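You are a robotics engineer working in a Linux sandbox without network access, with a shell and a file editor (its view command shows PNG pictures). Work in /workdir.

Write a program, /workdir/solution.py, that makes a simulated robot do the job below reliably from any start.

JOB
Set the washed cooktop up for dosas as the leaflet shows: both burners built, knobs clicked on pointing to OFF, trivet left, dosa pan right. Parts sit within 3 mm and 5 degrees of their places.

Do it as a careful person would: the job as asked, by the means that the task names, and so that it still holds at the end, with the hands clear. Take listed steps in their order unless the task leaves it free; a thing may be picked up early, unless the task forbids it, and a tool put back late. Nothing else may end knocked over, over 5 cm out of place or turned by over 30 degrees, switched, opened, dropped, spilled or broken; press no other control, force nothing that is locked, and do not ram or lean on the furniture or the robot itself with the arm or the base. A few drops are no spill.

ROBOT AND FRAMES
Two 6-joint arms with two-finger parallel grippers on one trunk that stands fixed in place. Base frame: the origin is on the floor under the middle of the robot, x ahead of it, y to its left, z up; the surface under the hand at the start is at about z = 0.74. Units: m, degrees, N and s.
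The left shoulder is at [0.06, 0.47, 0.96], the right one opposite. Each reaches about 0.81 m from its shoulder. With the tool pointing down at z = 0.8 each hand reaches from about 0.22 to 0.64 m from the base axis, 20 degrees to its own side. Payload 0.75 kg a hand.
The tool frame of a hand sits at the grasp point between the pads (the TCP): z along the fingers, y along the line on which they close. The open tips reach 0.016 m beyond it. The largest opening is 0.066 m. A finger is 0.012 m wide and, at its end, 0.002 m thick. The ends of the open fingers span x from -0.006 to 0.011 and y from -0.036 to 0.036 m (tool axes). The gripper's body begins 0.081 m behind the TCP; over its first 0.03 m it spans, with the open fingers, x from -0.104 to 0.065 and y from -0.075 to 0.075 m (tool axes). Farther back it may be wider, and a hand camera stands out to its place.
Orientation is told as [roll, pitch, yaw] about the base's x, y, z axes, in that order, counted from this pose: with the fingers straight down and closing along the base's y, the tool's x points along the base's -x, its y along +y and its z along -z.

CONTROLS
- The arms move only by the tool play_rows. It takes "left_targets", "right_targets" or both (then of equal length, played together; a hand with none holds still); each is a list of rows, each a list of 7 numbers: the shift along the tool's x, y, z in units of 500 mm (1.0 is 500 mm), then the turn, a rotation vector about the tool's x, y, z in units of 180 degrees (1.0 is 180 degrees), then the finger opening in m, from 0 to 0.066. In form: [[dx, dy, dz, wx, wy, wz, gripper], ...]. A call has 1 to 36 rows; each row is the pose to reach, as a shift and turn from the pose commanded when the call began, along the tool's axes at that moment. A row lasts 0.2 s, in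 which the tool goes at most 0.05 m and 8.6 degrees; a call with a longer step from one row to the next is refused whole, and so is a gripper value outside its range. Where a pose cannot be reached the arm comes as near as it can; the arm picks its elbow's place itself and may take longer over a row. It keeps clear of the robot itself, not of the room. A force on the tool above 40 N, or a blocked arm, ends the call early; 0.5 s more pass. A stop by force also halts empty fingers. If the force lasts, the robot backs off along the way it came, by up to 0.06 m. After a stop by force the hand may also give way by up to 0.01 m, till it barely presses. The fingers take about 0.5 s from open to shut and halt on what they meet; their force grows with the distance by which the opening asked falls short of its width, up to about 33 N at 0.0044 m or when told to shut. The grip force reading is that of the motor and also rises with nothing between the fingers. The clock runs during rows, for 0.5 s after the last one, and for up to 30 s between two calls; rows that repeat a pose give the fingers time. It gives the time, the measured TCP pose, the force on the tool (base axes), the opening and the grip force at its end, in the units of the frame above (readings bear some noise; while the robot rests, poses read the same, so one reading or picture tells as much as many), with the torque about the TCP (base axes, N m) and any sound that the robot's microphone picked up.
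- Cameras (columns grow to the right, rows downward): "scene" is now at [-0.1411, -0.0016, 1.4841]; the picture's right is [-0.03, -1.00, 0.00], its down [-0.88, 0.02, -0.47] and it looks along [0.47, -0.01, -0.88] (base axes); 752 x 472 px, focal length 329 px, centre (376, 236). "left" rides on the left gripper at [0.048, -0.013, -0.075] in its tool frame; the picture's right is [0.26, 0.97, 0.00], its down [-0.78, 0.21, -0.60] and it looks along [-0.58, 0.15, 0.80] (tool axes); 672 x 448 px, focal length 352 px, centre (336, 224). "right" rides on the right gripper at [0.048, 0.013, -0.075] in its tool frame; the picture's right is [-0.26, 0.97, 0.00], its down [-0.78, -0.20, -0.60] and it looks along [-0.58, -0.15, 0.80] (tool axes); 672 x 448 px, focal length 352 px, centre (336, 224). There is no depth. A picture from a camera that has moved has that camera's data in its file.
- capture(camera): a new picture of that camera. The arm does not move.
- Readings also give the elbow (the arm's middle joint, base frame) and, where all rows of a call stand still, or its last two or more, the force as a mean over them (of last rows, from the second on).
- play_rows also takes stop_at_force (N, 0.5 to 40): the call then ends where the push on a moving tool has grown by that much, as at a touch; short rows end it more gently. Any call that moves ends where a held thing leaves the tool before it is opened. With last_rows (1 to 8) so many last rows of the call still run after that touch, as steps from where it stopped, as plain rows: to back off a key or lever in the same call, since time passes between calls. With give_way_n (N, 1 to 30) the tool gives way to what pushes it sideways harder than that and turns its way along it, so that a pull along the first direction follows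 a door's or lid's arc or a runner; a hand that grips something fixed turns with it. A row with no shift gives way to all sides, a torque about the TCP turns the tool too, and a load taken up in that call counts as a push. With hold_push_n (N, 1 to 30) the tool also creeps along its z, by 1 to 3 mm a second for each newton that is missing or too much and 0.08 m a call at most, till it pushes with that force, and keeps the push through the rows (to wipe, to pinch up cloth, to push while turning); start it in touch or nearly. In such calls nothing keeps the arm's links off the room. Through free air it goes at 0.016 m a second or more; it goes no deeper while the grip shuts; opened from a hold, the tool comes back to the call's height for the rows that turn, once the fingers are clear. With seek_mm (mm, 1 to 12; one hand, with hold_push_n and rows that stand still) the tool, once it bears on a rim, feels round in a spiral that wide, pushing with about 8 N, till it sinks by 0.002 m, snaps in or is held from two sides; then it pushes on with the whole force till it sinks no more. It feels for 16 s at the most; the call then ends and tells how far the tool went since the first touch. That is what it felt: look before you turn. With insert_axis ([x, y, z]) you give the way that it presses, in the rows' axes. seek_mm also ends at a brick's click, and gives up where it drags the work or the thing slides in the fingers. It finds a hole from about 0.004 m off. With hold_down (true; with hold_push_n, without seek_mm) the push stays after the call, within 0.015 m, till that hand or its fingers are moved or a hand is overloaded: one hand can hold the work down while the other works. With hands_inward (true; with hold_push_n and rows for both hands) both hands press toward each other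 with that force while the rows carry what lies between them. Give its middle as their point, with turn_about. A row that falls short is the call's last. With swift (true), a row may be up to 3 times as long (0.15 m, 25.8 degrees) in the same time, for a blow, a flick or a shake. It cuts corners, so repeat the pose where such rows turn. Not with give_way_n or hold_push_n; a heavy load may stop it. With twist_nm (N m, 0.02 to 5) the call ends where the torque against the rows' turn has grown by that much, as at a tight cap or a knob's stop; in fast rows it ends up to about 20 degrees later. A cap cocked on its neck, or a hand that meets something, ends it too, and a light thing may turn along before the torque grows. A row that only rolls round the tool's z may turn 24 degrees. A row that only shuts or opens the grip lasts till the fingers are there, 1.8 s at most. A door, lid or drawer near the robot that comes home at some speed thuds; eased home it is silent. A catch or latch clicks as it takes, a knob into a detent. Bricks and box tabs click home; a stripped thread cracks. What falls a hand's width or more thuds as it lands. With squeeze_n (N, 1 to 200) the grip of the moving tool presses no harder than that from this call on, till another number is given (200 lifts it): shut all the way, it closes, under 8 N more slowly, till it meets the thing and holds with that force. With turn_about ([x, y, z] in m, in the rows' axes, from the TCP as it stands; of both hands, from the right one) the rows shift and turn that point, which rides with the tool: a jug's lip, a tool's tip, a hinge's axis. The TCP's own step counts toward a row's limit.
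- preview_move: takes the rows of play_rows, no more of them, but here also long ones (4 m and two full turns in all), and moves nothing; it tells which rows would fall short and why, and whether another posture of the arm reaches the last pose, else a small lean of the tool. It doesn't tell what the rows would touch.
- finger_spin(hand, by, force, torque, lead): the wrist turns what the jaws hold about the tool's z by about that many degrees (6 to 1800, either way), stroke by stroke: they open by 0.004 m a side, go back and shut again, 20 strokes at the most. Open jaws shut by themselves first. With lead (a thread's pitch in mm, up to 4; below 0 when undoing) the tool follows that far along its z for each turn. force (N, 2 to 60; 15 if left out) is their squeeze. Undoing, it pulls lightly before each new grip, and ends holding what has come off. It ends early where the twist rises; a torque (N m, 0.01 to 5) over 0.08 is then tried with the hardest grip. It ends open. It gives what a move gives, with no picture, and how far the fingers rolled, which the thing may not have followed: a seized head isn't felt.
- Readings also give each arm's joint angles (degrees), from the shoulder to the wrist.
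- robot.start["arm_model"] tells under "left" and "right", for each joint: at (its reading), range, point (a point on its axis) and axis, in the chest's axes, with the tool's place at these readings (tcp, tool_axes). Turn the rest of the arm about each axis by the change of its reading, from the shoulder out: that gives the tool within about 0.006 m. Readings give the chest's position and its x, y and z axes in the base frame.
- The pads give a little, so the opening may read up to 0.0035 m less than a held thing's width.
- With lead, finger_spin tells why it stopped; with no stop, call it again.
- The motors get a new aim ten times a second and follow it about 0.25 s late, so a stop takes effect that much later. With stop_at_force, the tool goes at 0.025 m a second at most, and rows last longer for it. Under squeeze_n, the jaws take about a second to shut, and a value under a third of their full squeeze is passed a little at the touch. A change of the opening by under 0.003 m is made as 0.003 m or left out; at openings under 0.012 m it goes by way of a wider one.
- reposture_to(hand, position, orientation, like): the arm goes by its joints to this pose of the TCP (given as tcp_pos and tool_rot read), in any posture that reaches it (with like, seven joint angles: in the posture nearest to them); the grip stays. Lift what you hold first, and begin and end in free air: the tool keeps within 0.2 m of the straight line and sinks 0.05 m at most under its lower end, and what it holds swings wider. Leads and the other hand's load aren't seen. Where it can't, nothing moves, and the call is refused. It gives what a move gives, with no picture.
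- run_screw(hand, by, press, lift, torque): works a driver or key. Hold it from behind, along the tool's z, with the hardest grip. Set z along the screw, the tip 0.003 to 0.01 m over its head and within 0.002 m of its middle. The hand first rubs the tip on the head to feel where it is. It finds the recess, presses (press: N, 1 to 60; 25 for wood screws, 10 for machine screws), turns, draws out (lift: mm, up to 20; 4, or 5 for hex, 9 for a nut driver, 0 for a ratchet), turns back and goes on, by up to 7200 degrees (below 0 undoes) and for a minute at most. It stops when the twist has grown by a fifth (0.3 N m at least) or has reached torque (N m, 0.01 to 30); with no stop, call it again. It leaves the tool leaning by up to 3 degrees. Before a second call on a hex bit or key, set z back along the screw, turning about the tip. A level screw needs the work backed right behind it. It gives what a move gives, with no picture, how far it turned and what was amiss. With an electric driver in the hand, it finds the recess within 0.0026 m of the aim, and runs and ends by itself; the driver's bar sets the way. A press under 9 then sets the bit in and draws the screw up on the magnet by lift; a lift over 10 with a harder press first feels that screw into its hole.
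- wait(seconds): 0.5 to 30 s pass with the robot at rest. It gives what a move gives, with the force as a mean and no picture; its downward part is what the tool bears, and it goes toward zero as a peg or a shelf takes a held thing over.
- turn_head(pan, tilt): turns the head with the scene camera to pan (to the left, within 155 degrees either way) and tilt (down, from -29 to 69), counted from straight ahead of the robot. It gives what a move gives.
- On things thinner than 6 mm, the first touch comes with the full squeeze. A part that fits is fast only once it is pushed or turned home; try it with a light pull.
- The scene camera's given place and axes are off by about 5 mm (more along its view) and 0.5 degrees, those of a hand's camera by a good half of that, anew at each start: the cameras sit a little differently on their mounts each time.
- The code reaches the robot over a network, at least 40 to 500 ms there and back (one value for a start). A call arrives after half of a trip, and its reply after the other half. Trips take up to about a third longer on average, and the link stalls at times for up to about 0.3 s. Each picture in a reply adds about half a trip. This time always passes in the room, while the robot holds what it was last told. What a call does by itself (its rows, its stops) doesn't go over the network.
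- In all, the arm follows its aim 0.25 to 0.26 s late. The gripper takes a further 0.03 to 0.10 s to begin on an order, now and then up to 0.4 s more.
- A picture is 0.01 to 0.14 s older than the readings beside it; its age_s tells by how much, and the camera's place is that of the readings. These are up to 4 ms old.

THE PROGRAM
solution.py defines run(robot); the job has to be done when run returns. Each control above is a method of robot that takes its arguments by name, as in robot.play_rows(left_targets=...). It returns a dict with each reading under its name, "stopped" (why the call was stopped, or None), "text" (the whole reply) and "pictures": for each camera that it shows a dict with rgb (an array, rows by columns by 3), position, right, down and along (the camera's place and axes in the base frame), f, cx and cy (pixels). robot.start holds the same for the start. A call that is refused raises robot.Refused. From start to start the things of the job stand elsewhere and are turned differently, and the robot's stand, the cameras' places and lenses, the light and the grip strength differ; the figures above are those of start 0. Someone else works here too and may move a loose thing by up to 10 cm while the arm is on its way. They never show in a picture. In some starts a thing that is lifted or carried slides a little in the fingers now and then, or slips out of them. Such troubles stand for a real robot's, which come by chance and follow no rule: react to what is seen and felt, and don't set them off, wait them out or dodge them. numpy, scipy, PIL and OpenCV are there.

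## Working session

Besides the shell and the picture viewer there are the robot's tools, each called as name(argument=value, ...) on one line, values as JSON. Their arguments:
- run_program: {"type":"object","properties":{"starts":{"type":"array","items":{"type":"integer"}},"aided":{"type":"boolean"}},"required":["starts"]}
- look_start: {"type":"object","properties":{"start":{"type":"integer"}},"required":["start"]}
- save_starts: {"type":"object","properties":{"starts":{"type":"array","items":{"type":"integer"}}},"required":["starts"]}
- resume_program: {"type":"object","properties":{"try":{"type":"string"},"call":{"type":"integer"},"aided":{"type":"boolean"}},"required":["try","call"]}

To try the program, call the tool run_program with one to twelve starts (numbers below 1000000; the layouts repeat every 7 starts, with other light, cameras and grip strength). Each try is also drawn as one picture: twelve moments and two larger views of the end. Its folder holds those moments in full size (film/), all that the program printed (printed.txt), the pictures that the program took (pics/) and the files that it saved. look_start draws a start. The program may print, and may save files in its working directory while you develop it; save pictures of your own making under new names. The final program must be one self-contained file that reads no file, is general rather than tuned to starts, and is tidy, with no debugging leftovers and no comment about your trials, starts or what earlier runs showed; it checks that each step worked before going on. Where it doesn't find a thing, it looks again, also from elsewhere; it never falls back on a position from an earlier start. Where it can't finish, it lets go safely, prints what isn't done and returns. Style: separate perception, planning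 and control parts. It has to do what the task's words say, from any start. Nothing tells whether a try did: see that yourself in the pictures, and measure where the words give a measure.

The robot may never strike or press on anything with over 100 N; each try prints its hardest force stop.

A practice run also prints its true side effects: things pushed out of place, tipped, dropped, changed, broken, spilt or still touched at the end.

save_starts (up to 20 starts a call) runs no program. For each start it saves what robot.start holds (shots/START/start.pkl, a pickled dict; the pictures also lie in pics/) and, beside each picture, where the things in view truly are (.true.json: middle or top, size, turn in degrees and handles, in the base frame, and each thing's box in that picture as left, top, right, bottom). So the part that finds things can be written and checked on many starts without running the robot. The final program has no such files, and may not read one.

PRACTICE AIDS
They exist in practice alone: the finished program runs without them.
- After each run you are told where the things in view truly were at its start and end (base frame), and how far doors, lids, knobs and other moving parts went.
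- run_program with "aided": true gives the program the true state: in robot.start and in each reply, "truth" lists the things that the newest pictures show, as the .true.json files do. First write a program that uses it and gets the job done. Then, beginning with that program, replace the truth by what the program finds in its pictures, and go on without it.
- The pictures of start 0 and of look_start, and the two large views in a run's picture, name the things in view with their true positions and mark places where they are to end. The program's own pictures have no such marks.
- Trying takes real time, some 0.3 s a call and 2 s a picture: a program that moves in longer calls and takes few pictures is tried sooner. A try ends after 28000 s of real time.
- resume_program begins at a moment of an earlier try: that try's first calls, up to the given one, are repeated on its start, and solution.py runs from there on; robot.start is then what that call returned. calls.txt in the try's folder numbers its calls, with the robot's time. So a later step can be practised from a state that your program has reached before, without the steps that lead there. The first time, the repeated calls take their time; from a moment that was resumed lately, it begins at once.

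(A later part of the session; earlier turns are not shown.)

```bash
cd /workdir; cat dev/pb_hands.py
```

```text
from pa_looks import *  #dev

# ======================================================================================
# Control 3: taking a part and putting it down with one hand.
# ======================================================================================

HOVER = {Cup: 0.037, Tray: 0.012, Crown: 0.015, Knob: 0.016, Support: 0.014, Trivet: 0.012}
WEIGHT = {Cup: 1.0, Tray: 0.5, Crown: 1.0, Knob: 0.2, Support: 2.3, Trivet: 1.5}
# How far a part shifts and turns in a grip, in mm and degrees about the tool's axes.
PLAY = {Cup: ((1.5, 1.5, 2), (3, 4, 4)), Tray: ((1.5, 0.5, 1.2), (1.2, 3, 3)), Crown: ((1.5, 1.5, 2), (3, 4, 4)),
        Knob: ((1.5, 1, 2), (1.2, 3, 1)), Support: ((1.5, 1.5, 2), (3, 4, 4)), Trivet: ((1.5, 1.5, 1), (1, 1, 1.5))}
DEPTH_ERROR = 0.014  # a support or trivet in the hand is this much farther from the camera than it seems
LIGHT_SQUEEZE, FULL_SQUEEZE = 16, 200
ROCKING_PUSH, KNOB_PUSHES = 9, (16, 23, 28, 33)


class Handler(Crew):
    def confirm(self, arm, part):
        """Makes sure that the part lies where it was thought to, and the same way round."""
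        view, shape = self.snap(arm), part.shape
        if not self.spot(view, part):
            self.miss(part)
            raise Setback(f"the {shape.name} is not where it was")
        if shape.period == 360:
            found = sight(view, shape, part.pose, self.world.mask_for(view, part), head_start=shape.least_lead)
            if abs(wrap(yaw_of(found.pose) - yaw_of(part.pose))) > 20:
                self.world.put(part, found.pose, leeway(shape, (4, 4, 1), 0.5, 4))
                self.spot(view, part)
                raise Setback(f"the {shape.name} is turned another way")

    def approach(self, arm, part, grip):
        """Comes to a stop just short of the grip, looking at the part on the way."""
        def stance(back):
            return backed(part.pose @ grip.taking[0], back)

        relief = Relief(self.world, [part])
        backs = [back for back in (FAR, 0.08) if joint_margin(arm.hand.joints_for(stance(back))) > 0
                 and all(room(relief, stance(share * back), OPEN) > 0.005 for share in (1, 0.7))]
        arm.opening = OPEN if backs else grip.opening
        for back in backs[:1]:
            self.travel(arm, stance(back))
            self.confirm(arm, part)
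            arm.opening = grip.opening
            arm.glide(stance(NEAR), CARRY)
        if not backs:
            self.travel(arm, stance(NEAR))
        self.confirm(arm, part)
        if np.isinf(stance_cost(arm.hand, Relief(self.world, [part]), part.pose @ grip.taking, grip.opening)):
            raise Setback("there is no room for the grip")
        arm.settle(stance(NEAR), FINGERTIP, tolerance=1.5 * MM)

    def reach_in(self, arm, tool):
        """Goes down to a grip. Fingers that have sunk too deep could hook the part, so they are drawn up again."""
        arm.glide(shifted(tool, -1.5 * MM * UP), SLOW, free=False)
        if (arm.tool - tool)[2, 3] < -4 * MM:
            log("SETBACK too deep", (arm.tool - tool)[2, 3] / MM)  #dev
            arm.settle(tool, FINGERTIP, tolerance=2.5 * MM, height_tolerance=3 * MM)
        log("at grip", difference(tool, arm.tool) / U6, "dz", (arm.tool - tool)[2, 3] / MM)  #dev
        if difference(tool, arm.tool)[2] < -4.5 * MM:
            raise Setback("the fingers have met something")

    def holds(self, arm, grip):
        """Whether the fingers are shut on the part, and it hasn't swung round between them since."""
        fits = abs(arm.gap - grip.width) < min(6 * MM, 0.5 * grip.width)
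        return arm.opening == 0 and fits and arm.gap > arm.first_gap - 2.5 * MM

    def check_hold(self, arm, grip):
        if not self.holds(arm, grip):
            raise Setback("the grip doesn't hold")

    def rock(self, arm, part, grip):
        """Grips lightly with the fingertips pressed on the table, and rocks through the grip's poses."""
        self.reach_in(arm, part.pose @ grip.taking[0])
        arm.load = -ROCKING_PUSH
        arm.glide(shifted(part.pose @ grip.taking[0], -2 * MM * UP), CREEP, free=False)
        arm.set_opening(0, rows=6, squeeze_n=LIGHT_SQUEEZE)
        log("rock from", difference(part.pose @ grip.taking[0], arm.tool) / U6, arm.gap / MM)  #dev
        self.check_hold(arm, grip)
        start = shifted(arm.tool, -MM * UP) @ inverse(grip.taking[0])
        arm.follow([leg_through(arm.hand, start @ grip.taking)], 1.5 * CREEP, free=False)
        log("rocked", difference(part.pose @ grip.taking[-1], arm.tool) / U6, arm.gap / MM)  #dev

    def take(self, arm, part, grip):
        world = self.world
        self.approach(arm, part, grip)
        log_truth(self, part, "before")  #dev
        if len(grip.taking) > 1:
            self.rock(arm, part, grip)
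            held = inverse(grip.holding)
        else:
            self.reach_in(arm, part.pose @ grip.taking[0])
            held = inverse(arm.tool) @ part.pose @ grip.taking[0] @ inverse(grip.holding)
        arm.set_opening(0, rows=4, squeeze_n=FULL_SQUEEZE)
        log("gap", arm.gap / MM, self.link.readings[arm.name + "_gripper_force"])  #dev
        self.check_hold(arm, grip)
        aside = way_out(Relief(world, [part]), part.shape, part.pose)
        part.shape, part.fallen = part.shape.guises[0], False
        world.put(part, held, slack(held, *PLAY[type(part.shape)]), arm.hand)
        arm.load = WEIGHT[type(part.shape)]
        log("aside", aside / MM)  #dev
        steps = [0 * UP, EASE, aside + 2 * MM * UP, aside + 0.028 * UP]
        arm.follow([leg_through(arm.hand, [shifted(arm.tool, step) for step in steps])], SLOW)
        self.check_hold(arm, grip)
        self.spot(self.snap(arm), part)
        log("gap", arm.gap / MM, "in hand", difference(inverse(grip.holding), part.pose) / U6, self.link.readings[arm.name + "_contact_force"])  #dev
        log_truth(self, part, "lifted")  #dev

    def look(self, arm, part):
        return self.spot(self.get_bearings(arm), part)

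    def put(self, arm, part, seat, grip):
        """Brings the held part to a seat (in the cooktop's frame) and lets go of it."""
        world, kind = self.world, type(part.shape)
        touching = seat @ grip.leaving[0] @ inverse(grip.holding)

        def stance(height):
            return shifted(world.cooktop.pose @ touching, height * UP) @ inverse(part.pose)

        self.travel(arm, stance(HOVER[kind] + 0.02), carried=part, pace=CARRY)
        world.loosen(part, slack(part.pose, (1, 0.3, 0.7), (0.5, 0.75 * PLAY[kind][1][1], 0.5)))
        self.look(arm, part)
        log("gap", arm.gap / MM, "in hand", difference(inverse(grip.holding), part.pose) / U6, self.link.readings[arm.name + "_contact_force"])  #dev
        arm.glide(stance(HOVER[kind]), SLOW)
        world.loosen(part, slack(part.pose, 0.3, 0.3))
        self.look(arm, part)
        self.check_hold(arm, grip)
        log_truth(self, part, "hover")  #dev
        if kind is Knob and abs(seat[0, 3] - Cooktop.DIAL_X) < MM:
            self.thread(arm, part, stance, grip)
            self.click(arm, part, KNOB_PUSHES if grip.width < 0.02 else ())
        elif kind in (Support, Trivet):
            sight = stance(0)[:3, :3] @ (part.pose - arm.hand.mount)[:3, 3]
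            self.lay(arm, part, shifted(stance(0), -DEPTH_ERROR * sight * [1, 1, 0]))
        else:
            self.land(arm, part, stance, grip)
        self.snap(arm); log_truth(self, part, "down")  #dev
        self.let_go(arm, part, seat, grip)

    def land(self, arm, part, stance, grip):
        kind = type(part.shape)
        arm.settle(stance(HOVER[kind]), part.pose[:3, 3])
        landing = stance(-2 * MM) @ inverse(grip.leaving[0]) @ grip.leaving
        arm.follow([leg_through(arm.hand, [arm.tool, *landing])], SLOW if kind is Cup else CREEP, free=False)
        log("down", (arm.tool @ part.pose - landing[-1] @ part.pose)[:3, 3] / MM - 2 * UP, difference(landing[-1], arm.tool)[3:] / DEG, self.link.readings[arm.name + "_contact_force"])  #dev
        if (arm.tool @ part.pose - landing[-1] @ part.pose)[2, 3] > 9 * MM:
            raise Setback(f"the {part.shape.name} doesn't go down")
        arm.relax()

    def lay(self, arm, part, tool, height=2.5 * MM):
        """Holds the part true just over its seat, so that it settles straight down when the fingers open.
        The lead that the arm takes on against a touch is not kept, as it would drive a finger into the part."""
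        target, bias = shifted(tool, height * UP), arm.bias
        arm.glide(target, CREEP, free=False)
        arm.settle(target, part.pose[:3, 3], tolerance=0.7 * MM, height_tolerance=2 * MM, tries=6)
        arm.bias = bias
        log("laid", (arm.tool @ part.pose - tool @ part.pose)[:3, 3] / MM, difference(tool, arm.tool)[3:] / DEG)  #dev

    def thread(self, arm, knob, stance, grip):
        """Lowers a knob over its spindle, trying again a little to each side if need be, and turns it true."""
        for aside in (0 * UP, 0 * UP, *rim_points(2.2 * MM, 0, 6, arc=(0, 300))):
            arm.settle(shifted(stance(HOVER[Knob]), aside), knob.pose[:3, 3], tolerance=0.6 * MM)
            self.link.sounds = ""
            arm.glide(shifted(stance(7 * MM), aside), CREEP, free=False)
            arm.load = -4
            arm.glide(shifted(stance(2 * MM), aside), CREEP, free=False)
            log("thread", (arm.tool @ knob.pose - stance(0) @ knob.pose)[:3, 3] / MM, yaw_of(arm.tool @ inverse(stance(0))), self.link.readings[arm.name + "_contact_force"])  #dev
            on_spindle = (arm.tool @ knob.pose - stance(0) @ knob.pose)[2, 3] < 6.5 * MM
            if not on_spindle:
                log("SETBACK in thread", aside / MM)  #dev
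                arm.load = 0.0
                arm.glide(shifted(stance(HOVER[Knob]), aside), CREEP)
            self.world.loosen(knob, slack(knob.pose, 0.7, (0.7, 2, 0.7)))
            self.look(arm, knob)
            if on_spindle:
                return self.turn_true(arm, knob, stance(0) @ knob.pose)
            self.check_hold(arm, grip)
        raise Setback("the knob doesn't go onto its spindle")

    def turn_true(self, arm, knob, goal):
        """Turns a knob about its spindle until it points as the goal does."""
        for _ in range(3):
            where = arm.tool @ knob.pose
            angle = wrap(yaw_of(goal) - yaw_of(where))
            log("turn true", angle, self.link.readings[arm.name + "_wrist_torque"])  #dev
            if abs(angle) < 1:
                return
            arm.glide(hinge(where[:3, 3], rot_z(angle)) @ arm.tool, CREEP, free=False)

    def click(self, arm, knob, pushes):
        """Pushes a knob down, harder each time, until it is heard to snap on."""
        def snapped():
            return "snap" in self.link.sounds or "click" in self.link.sounds

        tool = arm.tool
        for push in pushes:
            if not snapped():
                arm.load = -push
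                arm.glide(shifted(tool, -MM * UP), CREEP, free=False)
                self.link.call("wait", seconds=0.5)
                log("press", push, (arm.tool - tool)[:3, 3] / MM, self.link.readings[arm.name + "_contact_force"], self.link.sounds)  #dev
        arm.relax()
        if snapped():
            self.clicked.add(knob)

    def let_go(self, arm, part, seat, grip):
        self.expect_at(part, seat)
        arm.set_opening(grip.opening, rows=4, squeeze_n=FULL_SQUEEZE)
        arm.load = 0.0
        arm.glide(backed(arm.tool, NEAR), SLOW)

    def expect_at(self, part, seat):
        self.world.put(part, self.world.cooktop.pose @ seat, leeway(part.shape, (3, 3, 0.6), 0.6, 3))

    def adjust(self, arm, part, seat, grip, via=()):
        """Corrects a part by what it was seen to be off from above. The slanting view from the grip is less true,
        so it only tells how far the part has been moved since. It is lifted, or slid `via` shifts from its seat."""
        world, kind = self.world, type(part.shape)
        correction = world.cooktop.pose @ seat @ inverse(part.pose)
        self.approach(arm, part, grip)
        self.reach_in(arm, part.pose @ grip.holding)
        world.loosen(part, leeway(part.shape, 2, 1, 1))
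        self.spot(self.snap(arm), part)
        goal, held = correction @ part.pose, inverse(arm.tool) @ part.pose
        log_truth(self, part, "before")  #dev
        arm.set_opening(0, rows=4, squeeze_n=FULL_SQUEEZE)
        self.check_hold(arm, grip)
        world.put(part, held, slack(held, *PLAY[kind]), arm.hand)
        if kind is not Knob and not via:
            arm.load = WEIGHT[kind]
            arm.glide(shifted(arm.tool, 5 * MM * UP), CREEP, free=False)
        self.spot(self.snap(arm), part)
        log("gap", arm.gap / MM, "moved in hand", difference(held, part.pose) / U6); log_truth(self, part, "lifted")  #dev
        if kind is Knob:
            self.link.sounds = ""
            self.turn_true(arm, part, goal)
            self.click(arm, part, KNOB_PUSHES)
        else:
            for shift in via:
                self.lay(arm, part, shifted(goal, shift) @ inverse(part.pose), 0)
                self.snap(arm); log_truth(self, part, "via")  #dev
            self.lay(arm, part, goal @ inverse(part.pose), 0 if via else 1.5 * MM)
        self.snap(arm); log_truth(self, part, "down")  #dev
        self.let_go(arm, part, seat, grip)

    def reach_into_well(self, arm, tool, opening):
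        """Goes by the cooktop alone, as a tray is not seen well from close by."""
        arm.opening = opening
        self.travel(arm, backed(self.world.cooktop.pose @ tool, NEAR))
        self.get_bearings(arm)
        arm.settle(backed(self.world.cooktop.pose @ tool, NEAR), FINGERTIP)
        self.reach_in(arm, self.world.cooktop.pose @ tool)

    def reseat(self, arm, tray, seat, grip):
        """Lifts a tray out of its well and lays it in again, without turning it."""
        self.reach_into_well(arm, seat @ grip.taking[0], grip.opening)
        arm.set_opening(0, rows=4, squeeze_n=FULL_SQUEEZE)
        log("gap", arm.gap / MM, "well"); self.snap(arm); log_truth(self, tray, "gripped")  #dev
        self.check_hold(arm, grip)
        landing = self.world.cooktop.pose @ seat @ grip.leaving
        over = shifted(landing[0], EASE)
        arm.follow([leg_through(arm.hand, [arm.tool, raised(arm.hand, arm.tool, over[2, 3]), over])], SLOW)
        arm.settle(over, FINGERTIP)
        log("gap", arm.gap / MM, "over"); self.snap(arm); log_truth(self, tray, "over")  #dev
        arm.follow([leg_through(arm.hand, [arm.tool, *landing])], CREEP, free=False)
        log("gap", arm.gap / MM, "down"); self.snap(arm); log_truth(self, tray, "down")  #dev
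        self.let_go(arm, tray, seat, grip)

    def centre(self, arm, tray, seat, grip):
        """Pushes a tray to the middle of its well, backward and then forward, with the open fingers in its hole."""
        off = (inverse(self.world.cooktop.pose) @ tray.pose - seat)[:3, 3] * [1, 1, 0]
        aimed = shifted(seat, -0.25 * off)

        def stance(shift=0):
            return self.world.cooktop.pose @ aimed @ shifted(grip.holding, shift)

        self.reach_into_well(arm, aimed @ grip.holding, OPEN)
        ahead = unit((grip.taking[1] - grip.taking[0])[:3, 3])
        for way, spare in ((-ahead, 0), (ahead, MM)):
            for share in (0.7, 0.9, 1, 1):
                here = inverse(self.world.cooktop.pose @ aimed) @ arm.tool
                gone, stroke = (here - grip.holding)[:3, 3], centring_stroke(here, way) - spare
                if stroke > 0.8 * MM:
                    level = shifted(here, -gone[2] / 2 * UP)
                    arm.glide(stance((gone @ way + share * (centring_stroke(level, way) - spare)) * way + gone[2] / 2 * UP), CREEP)
                here = inverse(self.world.cooktop.pose @ aimed) @ arm.tool; log("stroke", way @ ahead, "spare", centring_stroke(here, way) / MM, "along", (here - grip.holding)[:3, 3] @ ahead / MM, "aside", (here - grip.holding)[:3, 3] @ np.cross(UP, ahead) / MM, "z", (here - grip.holding)[2, 3] / MM)  #dev
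            self.snap(arm); log_truth(self, tray, "stroke"); log("ahead", ahead, "seat", (self.world.cooktop.pose @ seat)[:3, 3] / MM)  #dev
        arm.glide(stance(), CREEP)
        arm.glide(backed(stance(), NEAR), SLOW)
        self.expect_at(tray, seat)

    def back_off(self, arm):
        """Opens the hand, after lowering what it still holds onto whatever is under it, and draws it back."""
        for part in self.world.parts:
            if part.holder is arm.hand:
                if arm.gap > 2 * MM:
                    drop = Relief(self.world).above(apply(arm.tool @ part.pose, part.shape.skin), 0).min()
                    with suppress(Setback):
                        arm.glide(shifted(arm.tool, -max(drop, 0) * UP), SLOW, free=False)
                part.pose = arm.tool @ part.pose
                self.miss(part, fallen=True)
        arm.load, arm.bias = 0.0, np.zeros(6)
        gripped = arm.opening == 0
        if gripped:
            arm.set_opening(max(arm.gap + 0.014, arm.former_opening), rows=4, squeeze_n=FULL_SQUEEZE)
        if gripped or Relief(self.world).above(apply(arm.tool, FINGERTIP), 0.03) < 0.02:
            with suppress(Setback):
                arm.glide(backed(arm.tool, NEAR + 0.005), SLOW)
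```

```bash
cd /workdir; cat dev/pd_job.py; cat dev/p8b_pan.py
```

```text
from pc_pan import *  #dev

# ======================================================================================
# The job.
# ======================================================================================


@dataclass(eq=False)
class Place:
    """Where the leaflet wants a part: on which side (1 is left), and its pose in the cooktop's frame."""
    kind: type
    side: int
    x: float
    z: float
    yaw: float
    part: Thing = None
    pushes: int = 0

    @property
    def seat(self):
        return flat_pose(self.x, self.side * Cooktop.BURNER_Y, self.z, self.yaw)

    @property
    def name(self):
        return ("left " if self.side > 0 else "right ") + self.kind.name


def leaflet():
    """The places in the leaflet's order."""
    steps = ((Cup, (1, -1), 0, -0.0699, 0), (Tray, (1, -1), 0, -0.0109, 0), (Crown, (1, -1), 0, -0.004, 0),
             (Knob, (1, -1), Cooktop.DIAL_X, 0.004, 0), (Support, (-1, 1), 0, 0.001, 45),
             (Trivet, (1,), 0, 0.0283, -90), (Pan, (-1,), 0, 0.0323, -65))
    return [Place(kind, side, x, z, yaw) for kind, sides, x, z, yaw in steps for side in sides]


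# Shares of what the job allows. Parts that others are put on may still be nudged, so they need more margin.
AIMED_MISFIT = {Cup: 0.85, Tray: 0.52, Crown: 0.85, Knob: 0.85, Support: 0.7, Trivet: 0.78, Pan: 0.8}


class Cook(PanHandler):
    TRIES = 12
    STOPOVER_X = -0.148

    def __init__(self, robot):
        self.places = leaflet()
        super().__init__(robot, [place.kind() for place in sorted(self.places, key=lambda place: -place.kind().radius)])

    def below(self, place, kind):
        return next(other for other in self.places if other.kind is kind and other.side == place.side)

    def misfit(self, place):
        """How far the part is from its place, as a share of what the job allows. Heights are seen less well."""
        miss, period = inverse(self.world.cooktop.pose @ place.seat) @ place.part.pose, place.kind.period
        yaw = wrap(yaw_of(miss), period) if period else 0
        distance = math.hypot(*miss[:2, 3], max(abs(miss[2, 3]) - 0.5 * MM, 0))
        return max(distance / (3 * MM), lean_of(miss) / 5, abs(yaw) / 5)

    def close_by(self, place):
        return norm((place.part.pose - self.world.cooktop.pose @ place.seat)[:3, 3]) < 0.11

    def choose(self, place):
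        """The free part of the right kind that lies farthest to the place's side."""
        free = [part for part in self.world.parts if isinstance(part.shape, place.kind) and part not in self.seated]
        for _ in range(2):
            if any(part.pose is None for part in free):
                self.survey(free)
        free = [part for part in free if part.pose is not None]
        if not free:
            raise Impasse(f"no {place.kind.name} is to be found")
        near = [part for part in free if norm((part.pose - self.world.cooktop.pose @ place.seat)[:2, 3]) < 0.03]
        return near[0] if near else max(free, key=lambda part: place.side * part.pose[1, 3])

    def tray_offset(self, place):
        tray = self.below(place, Tray)
        return (tray.part.pose - self.world.cooktop.pose @ tray.seat)[:3, 3] * [1, 1, 0]

    def aim_for(self, place):
        """The place's pose. A support goes down close round its tray, so it gives way a little to that."""
        goal = self.world.cooktop.pose @ place.seat
        return shifted(goal, 0.3 * self.tray_offset(place)) if place.kind is Support else goal

    def ways(self, place, goal):
        """The ways to move a part toward its goal, the gentlest first, each as a method and its plan."""
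        world, part, period = self.world, place.part, place.kind.period
        if place.kind is Tray and self.close_by(place):
            place.pushes += 1
            if norm((part.pose - goal)[:2, 3]) < 5.5 * MM and place.pushes < 5:
                yield self.centre, plan_adjustment(world, part, goal)
            place.pushes = 0
            yield self.reseat, plan_reseating(world, part, goal)
        elif place.kind in (Knob, Support, Trivet) and self.misfit(place) < 2.7:
            if place.kind is Support and norm(off := self.tray_offset(place)) > 1.8 * MM:
                around_tray_and_back = (off, -Support.CLEARANCE * unit(off))
                yield partial(self.adjust, via=around_tray_and_back), plan_adjustment(world, part, shifted(goal, -0.3 * off))
            yield self.adjust, plan_adjustment(world, part, goal)
        stopovers = [world.cooktop.pose @ flat_pose(self.STOPOVER_X, 0, 0, yaw)
                     for yaw in range(0, period or 1, max(15, period // 12))]
        yield self.deliver, plan_move(world, part, goal, stopovers)

    def bring(self, place):
        """Makes one move that brings the part to its place, or nearer to it."""
        part, cooktop, goal = place.part, self.world.cooktop.pose, self.aim_for(place)
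        if place.kind is Pan:
            return (self.adjust_pan if part.pose[2, 3] > cooktop[2, 3] else self.move_pan)(part, goal)
        for method, move in self.ways(place, goal):
            if move is not None:
                log("=====", place.name, move.hand.name, "" if method == self.deliver else "adjust", getattr(method, "__name__", "shove"), "tilt", 180 - lean_of(move.grip.taking[0]), 180 - lean_of(move.grip.leaving[0]), "w", move.grip.width / MM, "cost", move.cost, "goal", (inverse(cooktop) @ move.goal)[:3, 3] / MM, yaw_of(inverse(cooktop) @ move.goal))  #dev
                return method(self.arm_of(move.hand), part, inverse(cooktop) @ move.goal, move.grip)
        self.miss(part)
        raise Setback(f"no grip on the {part.shape.name} is in reach")

    def deliver(self, arm, part, seat, grip):
        """Takes a part and puts it on its seat, trying again while the hand still has it. At last it is laid aside,
        unless it is a tray, which would be hard to pick up there."""
        self.take(arm, part, grip)
        aside = [] if isinstance(part.shape, Tray) else [flat_pose(self.STOPOVER_X, 0, 0, yaw_of(seat))]
        for seat in [seat] * 3 + aside:
            try:
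                return self.put(arm, part, seat, grip)
            except Setback as setback:
                log("SETBACK in put", setback, arm.gap / MM)  #dev
                if part.holder is None:
                    raise
                self.link.call("wait", seconds=0.5)
                if not self.holds(arm, grip):
                    if norm((arm.tool @ part.pose - self.world.cooktop.pose @ seat)[:3, 3]) > 0.03:
                        raise
                    return self.let_go(arm, part, seat, grip)
                arm.load = WEIGHT[type(part.shape)]
                arm.glide(shifted(arm.tool, 0.02 * UP), SLOW)
                self.world.loosen(part, slack(part.pose, *PLAY[type(part.shape)]))
        raise Setback(f"the {part.shape.name} doesn't go onto its place")

    def sits(self, place, allowed):
        """Looks whether the part is in its place, and a support's tray still is."""
        view = self.verify(place.part)
        log_misfit(self, place)  #dev
        if place.kind is Knob:
            return place.part in self.clicked
        if place.kind is Support:
            tray = self.below(place, Tray)
            self.world.loosen(tray.part, leeway(tray.kind, (2, 2, 0), 0, 0))
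            self.world.observe(view, tray.part)
            log_misfit(self, tray)  #dev
            return max(self.misfit(place), self.misfit(tray)) < allowed
        return self.misfit(place) < allowed

    def accept(self, place):
        """Cups and crowns serve as landmarks from now on; their sockets leave them little play."""
        self.seated.add(place.part)
        if place.kind in (Cup, Crown):
            seat = self.world.cooktop.pose @ place.seat
            where = shifted(seat, (place.part.pose - seat)[:3, 3] * [0.5, 0.5, 0])
            self.world.put(place.part, where, leeway(place.kind, (0.35, 0.35, 0.05), 0.05, 0))

    def fill(self, place):
        """Works on a place until its part is seen to sit there. The longer that takes, the less margin is asked."""
        allowed = AIMED_MISFIT[place.kind]
        for _ in range(self.TRIES):
            try:
                place.part = self.choose(place)
                if self.close_by(place):
                    if self.sits(place, allowed):
                        return self.accept(place)
                    allowed = min(allowed + 0.05, 0.92)
                self.bring(place)
            except Setback as setback:
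                log("SETBACK", setback)  #dev
                self.let_go_of_all()
        raise Impasse(f"the {place.name} doesn't come to sit in its place")

    def let_go_of_all(self):
        for arm in self.arms:
            self.back_off(arm)

    def set_up(self):
        self.find_cooktop()
        for arm in self.arms:
            self.calibrate(arm)
        self.survey(self.world.parts)

    def recheck(self, place):
        """Looks at a part again after the work on the others, and puts it right if it has been moved."""
        with suppress(Setback):
            self.verify(place.part)
            log_misfit(self, place)  #dev
        if place.part.pose is None or self.misfit(place) > 0.92:
            self.seated.discard(place.part)
            self.fill(place)

    def work(self):
        for place in self.places:
            checkpoint(self)  #dev
            if place.part not in self.seated:
                self.fill(place)
        self.recheck(next(place for place in self.places if place.kind is Trivet))

    def clear_hands(self):
        self.let_go_of_all()
        for arm in self.arms:
            with suppress(Setback):
                self.park(arm)

    def left_undone(self):
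        return [place.name for place in self.places if place.part not in self.seated or self.misfit(place) > 1]


def run(robot):
    cook = Cook(robot)
    try:
        cook.set_up()
        cook.work()
    except Exception as trouble:
        print("Stopped:", trouble)
        import traceback; log(traceback.format_exc())  #dev
    if cook.world.cooktop.pose is not None:
        cook.clear_hands()
    undone = cook.left_undone()
    print("Not in place: " + ", ".join(undone) if undone else "The cooktop is set up for dosas.")
from p8_grips import *  #dev

# ======================================================================================
# Planning 3: the pan. It takes two hands to bear it, but it lies where only the right one reaches.
# So that hand drags it to the mouth of the lane in front of the cooktop, stands it on its rim and
# pushes it up the lane, the table bearing it all the while. Then both hands lift it.
# The pan's x points to the ear that the right hand pinches.
# ======================================================================================

LANE_MOUTH = (PLATFORM[:, 0].max() + 0.155, -0.52)
LAUNCH_YAW, LANE_YAW, MEETING_Y = -73, -83, -0.16
RIM_GRIPS = grips((112, 0, 14.5), 90, 4.7, 15, (0, -15, 15, -30, 30), lean=47, depth=8)
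RIM_GRIP = grips((112, 0, 14.5), 90, 5.3, 24, (-3,), lean=56, depth=11)[0].turned(205)
WEDGE = 35


def ear_pinch(wedge):
    """The tool's pose for pinching the ear from its side. While the pan lies flat the hand has to come from
    above, with the ear wedged aslant between the fingers; it squares up as the pan is stood on its rim."""
    square = rot_y(-3.4) @ rot_z(200) @ rot_x(90)
    axes, overlap = square @ rot_x(wedge), 0.032
    gap = overlap * math.tan(wedge * DEG) + 0.004 / math.cos(wedge * DEG)
    edge = np.array([0.15, 0, 0.0205]) - 0.021 * square[:, 2]
    return pose(edge + axes @ ((0, gap / 2, overlap) - FINGERTIP), axes)


EAR_PINCH = Grip([ear_pinch(0)], ear_pinch(0), [ear_pinch(0)], 4.5 * MM, 18 * MM, 0.0)
WEDGED_PINCH = replace(EAR_PINCH, taking=[ear_pinch(WEDGE)], opening=34 * MM)


def launch_pose(world):
    return flat_pose(*LANE_MOUTH, world.table_height, LAUNCH_YAW)


def at_launch(world, where):
    miss = difference(launch_pose(world), where)
    return norm(miss[:2]) < 0.018 and abs(miss[5]) < 10 * DEG


def sliding(*corners):
    """Flat poses close together, from each of these to the next."""
    path = [corners[0]]
    for first, last in zip(corners, corners[1:]):
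        shift, swing = (last - first)[:3, 3], wrap(yaw_of(last) - yaw_of(first))
        path += [flat_pose(*(first[:3, 3] + share * shift), yaw_of(first) + share * swing)
                 for share in stepped(0, 1, 1 + int(norm(shift) / 0.03 + abs(swing) / 12))]
    return path


def reach_along(hand, relief, path, grip):
    """For how many of the pan's poses the hand can keep a grip, and at what cost."""
    cost, count = stance_cost(hand, relief, [path[0] @ grip.holding], grip.opening), 0
    while np.isfinite(cost) and count < len(path):
        tool = path[count] @ grip.holding
        if joint_margin(hand.joints_for(tool)) < 3 or room(relief, tool, grip.opening) < 0.01:
            break
        count += 1
    for count in range(count, 1, -1):
        tools = [step @ grip.holding for step in path[:count]]
        last = stance_cost(hand, relief, tools[-1:], grip.opening)
        if np.isfinite(last) and leg_through(hand, tools) is not None:
            return count, grip.cost + cost + last
    return 0, np.inf


def plan_drag(world, pan):
    """The grip on the rim and the pan's path that bring it nearest to the lane's mouth."""
    relief, hand, goal = Relief(world, [pan]), world.hands["right"], launch_pose(world)
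    x, y, z = goal[:3, 3]
    wide = [flat_pose(x + 0.08, y - 0.02, z, yaw_of(end)) for end in (pan.pose, goal)]
    aside = shifted(pan.pose, (0, -0.05, 0))
    for corners in ([], wide, [aside, *wide]) if pan.pose[0, 3] < x + 0.06 else (wide, [aside, *wide]):
        path = sliding(pan.pose, *corners, goal)
        if any(relief.above(apply(step, pan.shape.skin), 0.005).min() < -0.004 for step in path[1:]):
            continue
        options = [grip.turned(angle) for angle in range(0, 360, 15) if abs(wrap(angle, 180)) > 25 for grip in RIM_GRIPS]
        reaches = [reach_along(hand, relief, path, grip) for grip in options]
        best = min(range(len(options)), key=lambda index: reaches[index][1] - 2 * reaches[index][0]
                   - 20 * (reaches[index][0] == len(path)))
        if reaches[best][0]:
            return options[best], path[:reaches[best][0]]
    return None


def attitude(yaw, pitch, roll):
    """The pan's axes with the pinched ear raised by `pitch` and the side toward the hand by `roll`."""
    return rot_z(yaw) @ rot_y(-pitch) @ rot_x(-roll)


def standing(shape, x, y, floor, *angles):
    """The pan's pose with its lowest point at the height `floor`."""
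    axes = attitude(*angles)
    return pose((x, y, floor - (shape.skin @ axes[2]).min()), axes)


def rolled(shape, start, floor, attitudes):
    """The pan's poses as it rolls through these attitudes without sliding."""
    path = [start]
    for axes in attitudes:
        low = shape.skin[np.argmin(shape.skin @ (axes + path[-1][:3, :3])[2])]
        x, y, _ = apply(path[-1], low) - axes @ low
        path.append(pose((x, y, floor - (shape.skin @ axes[2]).min()), axes))
    return path[1:]


def stepped(first, last, count):
    return np.linspace(first, last, count + 1)[1:]


def plan_rearing(world, pan):
    """The load on the hand and its pose, for each step of standing the pan on its rim and pushing it up the lane."""
    corners = ((0, 0), (20, 20), (45, 45), (45, 88), (-10, 88))
    here, yaw = pan.pose, yaw_of(pan.pose)
    steps = [(0.0, here @ ear_pinch(WEDGE))]
    for first, last, load in zip(corners, corners[1:], (6.5, 6.0, 2.0, 0.0)):
        angles = stepped(first, last, 10)
        path = rolled(pan.shape, here, world.table_height, [attitude(yaw, *pair) for pair in angles])
        steps += [(load, step @ ear_pinch(max(WEDGE - roll, 0))) for step, (_, roll) in zip(path, angles)]
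        here = path[-1]
    lane = (PLATFORM[:, 0].max() + apply(world.cooktop.pose, (Cooktop.FRONT, 0, 0))[0]) / 2 - 0.01
    path = [standing(pan.shape, x, y, world.table_height, heading, *corners[-1])
            for x, y, heading in stepped((*here[:2, 3], yaw), (lane, MEETING_Y, LANE_YAW), 16)]
    return steps + [(-3.0, step @ EAR_PINCH.holding) for step in path]


def plan_carry(pan, goal):
    """The pan's poses from the lane to a place over its goal: up, and then across while it is levelled."""
    yaw, pitch, roll = Rotation.from_matrix(pan.pose[:3, :3]).as_euler("ZYX", degrees=True) * [1, -1, -1]
    first = np.array([*pan.pose[:2, 3], apply(pan.pose, pan.shape.skin)[:, 2].min(), yaw, pitch, roll])
    last = np.array([*goal[:2, 3], goal[2, 3] + 0.03, yaw_of(goal), 0, 0])
    lifted = np.r_[first[:2], last[2] + 0.006, (first[3:] * 4 + last[3:]) / 5]
    return [[standing(pan.shape, *step) for step in stepped(a, b, 12)] for a, b in ((first, lifted), (lifted, last))]


def nearest(poses, here):
    return int(np.argmin([norm(difference(here, other) * np.repeat([1, 0.15], 3)) for other in poses]))
```

```bash
cd /workdir; cat dev/pa_looks.py dev/p9_arm.py
```

```text
from p9_arm import *  #dev

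# ======================================================================================
# Control 2: looking.
# ======================================================================================


class Crew:
    """Both arms and the cameras, working on one picture of the world."""
    HEAD_TILT = 52
    # Poses over the cooktop for calibrating a hand: x, y toward its own side, z, tilt, spin.
    CALIBRATION = ((-0.13, 0.165, 0.10, 5, -100), (-0.13, 0.165, 0.10, 5, -15), (-0.15, 0.0, 0.12, 25, 0),
                   (-0.13, 0.165, 0.10, 5, 75), (-0.12, 0.02, 0.13, 32, 155), (-0.02, 0.135, 0.13, 35, 155))
    SURVEY = ((0.3, 0), (0.3, -0.24), (0.3, 0.24), (0.32, -0.48), (0.32, 0.48), (0.63, 0.42), (0.63, -0.42),
              (0.25, 0.1), (0.25, -0.1), (0.55, 0.1), (0.55, -0.2), (0.45, -0.62), (0.45, 0.6))

    def __init__(self, robot, shapes):
        self.link = Link(robot)
        self.world = World(robot.start, shapes)
        self.arms = [Arm(self.link, hand) for hand in self.world.hands.values()]
        self.seated, self.clicked, self.last_seen = set(), set(), {}

    def arm_of(self, hand):
        return next(arm for arm in self.arms if arm.hand is hand)

    def rest_pose(self, arm):
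        return pose((0.28, 0.52 * arm.hand.side, 1.08), tool_facing(0, 0, 0))

    def travel(self, arm, target, carried=None, without=(), pace=FAST):
        for other in self.arms:
            if other is not arm:
                self.park(other)
        self.take_route(arm, target, carried, without, pace)

    def take_route(self, arm, target, carried=None, without=(), pace=FAST):
        legs = route(arm.hand, Relief(self.world, without), arm.tool, target, carried)
        if legs is None:
            raise Setback("there is no clear way")
        arm.follow(legs, pace)

    def park(self, arm):
        if norm(arm.tool[:3, 3] - self.rest_pose(arm)[:3, 3]) > 0.06:
            self.take_route(arm, self.rest_pose(arm))

    def snap(self, arm):
        return self.world.view(self.link.capture(arm.name), arm.hand, arm.gap)

    def overview(self):
        for arm in self.arms:
            self.park(arm)
        return self.world.view(self.link.capture("scene"), self.world.head)

    def find_cooktop(self):
        for arm in self.arms:
            arm.reposture(self.rest_pose(arm))
        for tilt in (self.HEAD_TILT, self.HEAD_TILT - 8, self.HEAD_TILT + 8):
            self.link.call("turn_head", pan=0, tilt=tilt)
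            view = self.world.view(self.link.capture("scene"), self.world.head)
            self.world.put(self.world.cooktop, flat_pose(0.61, -0.03, 0.835), spread((40, 40, 3), (0.05, 0.05, 3)))
            if self.world.observe(view, self.world.cooktop):
                return view
        raise Setback("the cooktop is not in sight")

    def calibrate(self, arm):
        """Finds the camera's seat and the joints' offsets from several looks at the cooktop."""
        hand, pictures = arm.hand, []
        for x, y, z, tilt, spin in self.CALIBRATION:
            point = apply(self.world.cooktop.pose, (x, y * hand.side, z))
            tool = pose(point, tool_facing(heading_to(hand, point), tilt, spin * hand.side))
            if joint_margin(hand.joints_for(tool)) > 0:
                self.travel(arm, tool)
                pictures.append(self.link.capture(arm.name))
        if len(pictures) < 3 or not hand.find_mount(pictures, arm.gap):
            raise Setback("a hand camera can't be calibrated")
        world = self.world
        pictures.sort(key=lambda picture: -world.match(world.view(picture, hand, arm.gap), world.cooktop))
        fits = [world.observe(world.view(picture, hand, arm.gap), world.cooktop, 1.3) for picture in pictures]
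        log("calibrated", arm.name, hand.errors[:8], self.world.cooktop.pose[:3, 3] / MM)  #dev
        if sum(fit is not None for fit in fits) < 3:
            raise Setback("an arm can't be calibrated")

    def get_bearings(self, arm):
        """A new view, with the cooktop and the burners' cups taken in."""
        view = self.snap(arm)
        self.world.observe(view, self.world.cooktop)
        for part in self.seated:
            if type(part.shape) in (Cup, Crown) and self.world.share_in_sight(view, part) > 0.5:
                self.world.observe(view, part)
        return view

    def inspect(self, point, distance=0.32, elevation=80, heading=None):
        """A view of a point through the hand camera that gets there best."""
        relief = Relief(self.world)
        arms = sorted(self.arms, key=lambda arm: norm(arm.hand.linkage.shoulder - point))
        for arm, farther in product(arms, (0, 0.05, 0.1)):
            for tool in viewpoints(arm.hand, relief, point, distance + farther, elevation, heading)[:3]:
                if route(arm.hand, relief, arm.tool, tool) is not None:
                    arm.opening = OPEN
                    self.travel(arm, tool)
                    return self.get_bearings(arm)
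        raise Setback("a place can't be looked at")

    def spot(self, view, part):
        """Finds a part where it is expected, or close by."""
        if self.world.observe(view, part):
            return True
        wider = slack(part.pose, (6, 2, 5), (1.5, 7, 1.5)) if part.holder else leeway(part.shape, (9, 9, 1), 1, 7)
        self.world.loosen(part, wider)
        if self.world.observe(view, part, strictness=1.1):
            log("WIDER", part.shape.name, 0); log_truth(self, part, "wider")  #dev
            return True
        self.world.loosen(part, -wider)
        return False

    def verify(self, part):
        """Looks down on a part that has been let go. If it isn't there, it may have come to rest askew."""
        top = apply(part.pose, part.shape.height * UP)
        views = []
        for distance, elevation in ((0.14 + part.shape.radius, 90), (0.3, 70)):
            views.append(self.inspect(top, distance, elevation))
            if self.world.observe(views[-1], part):
                return views[-1]
        self.world.loosen(part, leeway(part.shape, (10, 10, 0), 1, 10) + part.shape.askew)
        if not all([self.world.observe(view, part) for view in views]):
            self.miss(part, fallen=True)
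            raise Setback(f"the {part.shape.name} is not where it was put")
        return views[0]

    def review(self, view):
        """Follows the loose parts that lie in plain sight; those that aren't there count as missing."""
        for part in self.world.parts:
            if part.pose is not None and part.holder is None and part not in self.seated:
                if self.world.share_in_sight(view, part) > 0.7 and not self.spot(view, part):
                    self.miss(part)

    def miss(self, part, fallen=False):
        log("MISSING", part.shape.name, part.pose[:3, 3] / MM)  #dev
        self.last_seen[part], part.pose, part.holder = part.pose[:3, 3], None, None
        part.fallen |= fallen

    def survey(self, parts):
        """Looks for those of the parts that are missing: where they were last seen, from the head, and then
        all over the table."""
        world = self.world

        def missing():
            return [part for part in parts if part.pose is None]

        for part, heading in product(missing(), (None, 90, -90)):
            if part.pose is None and part in self.last_seen:
                point = np.r_[self.last_seen[part][:2], floors(world, self.last_seen[part][None])]
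                with suppress(Setback):
                    discover(world, self.inspect(point, elevation=65 if heading else 80, heading=heading), point)
        if missing():
            discover(world, self.overview())
        for x, y in self.SURVEY:
            if missing():
                with suppress(Setback):
                    view = self.inspect(np.array([x, y, world.table_height]))
                    self.review(view)
                    discover(world, view)
        for part in missing():
            part.fallen = True
from p8b_pan import *  #dev

# ======================================================================================
# Control 1: moving the soft arms.
# ======================================================================================

JOINT_STIFFNESS = np.array([0.75, 4.6, 4.0, 0.6, 1.1, 0.18])  # N m a degree
LOAD_FRICTION = np.array([0, 0.44, 0.44, 0, 0, 0])  # of what a load adds to the torque
STILL = np.array([0.07, 0.1, 0.12, 0.06, 0.06, 0.15])  # degrees; a joint that has less to go is left at rest
STRETCHED = 68  # degrees at the elbow
FAST, CARRY, SLOW, CREEP = 0.035, 0.026, 0.010, 0.004  # m a row


class Setback(Exception):
    """A step didn't go as planned; it may be tried again."""


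class Impasse(Exception):
    """The job can't go on."""


class Link:
    """The robot's controls, with the newest readings and the sounds that were heard."""

    def __init__(self, robot):
        self.robot, self.readings, self.sounds = robot, robot.start, ""

    def call(self, control, **arguments):
        try:
            reply = getattr(self.robot, control)(**arguments)
        except self.robot.Refused as refusal:
            log("REFUSED", control, refusal)  #dev
            raise Setback(str(refusal)) from refusal
        log_call(control, arguments, reply)  #dev
        self.sounds += str(reply.get("heard", ""))
        if "left_tcp_pos" in reply:
            self.readings = reply
        return reply

    def capture(self, camera):
        return Picture(self.call("capture", camera=camera)["pictures"][camera])


class Arm:
    """Leads each joint's aim ahead of where it is to be, by its sag and its friction."""

    def __init__(self, link, hand):
        self.link, self.hand, self.name = link, hand, hand.name
        self.aim = read_tool(link.readings, self.name)
        self.opening = self.former_opening = self.first_gap = OPEN
        self.load = 0.0
        self.bias, self.extra_friction, self.last_ways = np.zeros((3, 6))

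    @property
    def joints(self):
        return self.hand.linkage.joints(read_tool(self.link.readings, self.name))

    @property
    def tool(self):
        return self.hand.tool(self.joints)

    @property
    def gap(self):
        return self.link.readings[self.name + "_finger_gap"]

    def reposture(self, tool):
        angles = Rotation.from_matrix(tool[:3, :3] @ FINGERS_DOWN).as_euler("xyz", degrees=True)
        like = np.insert(self.hand.linkage.joints(tool), 2, 0)
        try:
            reply = self.link.call("reposture_to", hand=self.name, position=tool[:3, 3].tolist(),
                                   orientation=angles.tolist(), like=like.tolist())
            self.aim = read_tool(reply, self.name) if reply["stopped"] else tool
        except Setback:
            self.aim = read_tool(self.link.readings, self.name)

    def halt(self):
        """After a stop the robot aims at a pose that it doesn't tell; this makes it aim where the arm is."""
        self.load = max(self.load, 0.0)
        self.reposture(self.hand.linkage.tool(self.joints + self.lead(self.joints, np.zeros(6))))

    def row(self, aim):
        return [*(difference(self.aim, aim) / np.repeat([0.5, np.pi], 3)).tolist(), self.opening]

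    def yielding(self, joints, force):
        """How far the joints give under a force at the TCP."""
        return self.hand.linkage.jacobian(joints).T @ force / DEG / JOINT_STIFFNESS

    def lead(self, joints, ways):
        """How far the aim has to be ahead of joints that move these ways (1, -1, or 0 at rest). In a stretched arm
        the friction of shoulder or elbow would read as a large force, unless the other leans the same way."""
        if joints[ELBOW] < STRETCHED and self.load > 3:
            ways = np.where(ways == 0, 0.5 * np.r_[0, ways[ELBOW], ways[SHOULDER], 0, 0, 0], ways)
        give = self.yielding(joints, self.load * UP) if self.load else np.zeros(6)
        friction = joint_friction(joints) + self.extra_friction + (self.load > 0) * LOAD_FRICTION * np.abs(give)
        return ways * friction - gravity_sag(joints) + self.bias + give

    def aims_along(self, path):
        """The aims that take the joints along a path. At the end they let up, so that the joints don't creep on."""
        ways, aims = np.zeros(6), []
        for index, joints in enumerate(path):
            ahead = path[index:] - joints
            moves = np.abs(ahead) > STILL
            ways = np.where(moves.any(0), np.sign(ahead[moves.argmax(0), range(6)]), ways)
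            if index == 0:
                aims.append(joints + self.lead(joints, 0.6 * ways))
            aims.append(joints + self.lead(joints, ways))
        self.last_ways = ways
        aims += [aims[-1], aims[-1], path[-1] + self.lead(path[-1], 0 * ways)]
        return [self.hand.linkage.tool(aim) for aim in aims]

    def learn(self, wanted):
        """Takes what a free move fell short by, or a resting joint drifted by, into the next one."""
        short = wanted - self.joints
        short -= (self.last_ways == 0) * np.clip(short, -STILL, STILL)
        log("  short", wanted - self.joints, self.last_ways.astype(int), "bias", self.bias, "fr", self.extra_friction)  #dev
        self.bias = np.clip(self.bias + short - 0.8 * np.clip(short, -0.5, 0.5) * np.abs(self.last_ways), -2, 2)
        self.extra_friction = np.clip(self.extra_friction + 0.1 * np.clip(short, -0.5, 0.5) * self.last_ways, -0.2, 0.4)

    def follow(self, legs, pace, **options):
        follow({self: legs}, pace, **options)

    def glide(self, target, pace, **options):
        self.follow([straight(self.hand, self.tool, target)], pace, **options)

    def settle(self, target, point=(0, 0, 0), tolerance=1.0 * MM, height_tolerance=4 * MM, tries=5):
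        """Corrects until a point of the tool is at its place, by the nimble wrist alone where that will do."""
        allowed = np.array([tolerance, tolerance, height_tolerance, 1.5 * DEG, 1.5 * DEG, 0.7 * DEG])

        def miss(joints):
            tool = self.hand.tool(joints)
            return np.r_[apply(tool, point) - apply(target, point),
                         turn_vector(tool[:3, :3] @ target[:3, :3].T)] / allowed

        stuck = 0
        for _ in range(tries):
            joints = self.joints
            log("  settle", miss(joints) * allowed / U6)  #dev
            if norm(miss(joints)[:2]) < 1 and np.abs(miss(joints)).max() < 1:
                return
            goal = improved(joints, miss, [3, 4, 5])
            if np.abs(miss(goal)).max() < 0.75:
                self.follow([np.array([joints, goal])], CREEP)
            else:
                self.glide(target, CREEP)
            stuck += norm((miss(self.joints) * allowed)[:3]) > max(4 * MM, 0.75 * norm((miss(joints) * allowed)[:3]))
            if stuck == 3:
                raise Setback("the hand is blocked")
        log("  settle gave up", miss(self.joints) * allowed / U6)  #dev

    def relax(self):
        """Stops pressing or bearing, and stays where it is."""
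        self.load = 0.0
        self.glide(self.tool, CREEP, free=False)

    def set_opening(self, opening, rows=3, **options):
        self.former_opening, self.opening = self.opening or self.former_opening, float(np.clip(opening, 0, OPEN))
        play({self: [self.aim] * rows}, **options)
        self.first_gap = self.gap


def play(moves, **options):
    """Plays rows that take each arm through its aims, in calls of the allowed length. Tells why they stopped, if so."""
    steps, previous = [], [arm.aim for arm in moves]
    for aims in zip(*moves.values()):
        strides = [difference(first, last) for first, last in zip(previous, aims)]
        count = 1 + int(max(max(norm(stride[:3]) / 0.048, norm(stride[3:]) / (8.3 * DEG)) for stride in strides))
        steps += [[first @ nudge(stride * (index + 1) / count) for first, stride in zip(previous, strides)]
                  for index in range(count)]
        previous = aims
    link = next(iter(moves)).link
    for first in range(0, len(steps), 36):
        chunks = dict(zip(moves, zip(*steps[first:first + 36])))
        rows = {arm.name + "_targets": [arm.row(aim) for aim in chunk] for arm, chunk in chunks.items()}
        reply = link.call("play_rows", **rows, **options)
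        for arm, chunk in chunks.items():
            arm.aim = chunk[-1]
            if reply["stopped"] or "hold_push_n" in options:
                arm.halt()
        if reply["stopped"]:
            return reply["stopped"]
    return None


def paced(arms, legs, pace):
    """The joints of legs that these arms go together, one set a row, starting and ending gently."""
    lengths = []
    for arm, leg in zip(arms, legs):
        tools = [arm.hand.linkage.tool(joints) for joints in leg]
        steps = [difference(first, last) for first, last in zip(tools, tools[1:])]
        lengths.append([max(norm(step[:3]), 0.27 * norm(step[3:]), 1e-9) for step in steps])
    rows = np.r_[0, np.cumsum(np.max(lengths, axis=0))] / pace
    count = int(np.ceil(rows[-1] + min(rows[-1], 2)))
    speeds = np.minimum(np.minimum(np.arange(count) + 1, count - np.arange(count)), 3)
    marks = np.cumsum(speeds) / speeds.sum() * rows[-1]
    return [np.array([np.interp(marks, rows, column) for column in leg.T]).T for leg in legs]


def follow(routes, pace, free=True, **options):
    """Moves each arm along its legs of joints. The move is `free` if nothing holds the hands back."""
    if any(leg is None for legs in routes.values() for leg in legs):
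        raise Setback("a pose is out of reach")
    stages = [paced(routes, legs, pace) for legs in zip(*routes.values()) if np.ptp(legs, axis=1).max() > 0.01]
    paths = {arm: np.vstack([arm.joints] + [stage[index] for stage in stages]) for index, arm in enumerate(routes)}
    if stopped := play({arm: arm.aims_along(path) for arm, path in paths.items()}, **options):
        raise Setback(stopped)
    for arm, path in paths.items() if free else ():
        arm.learn(path[-1])
```

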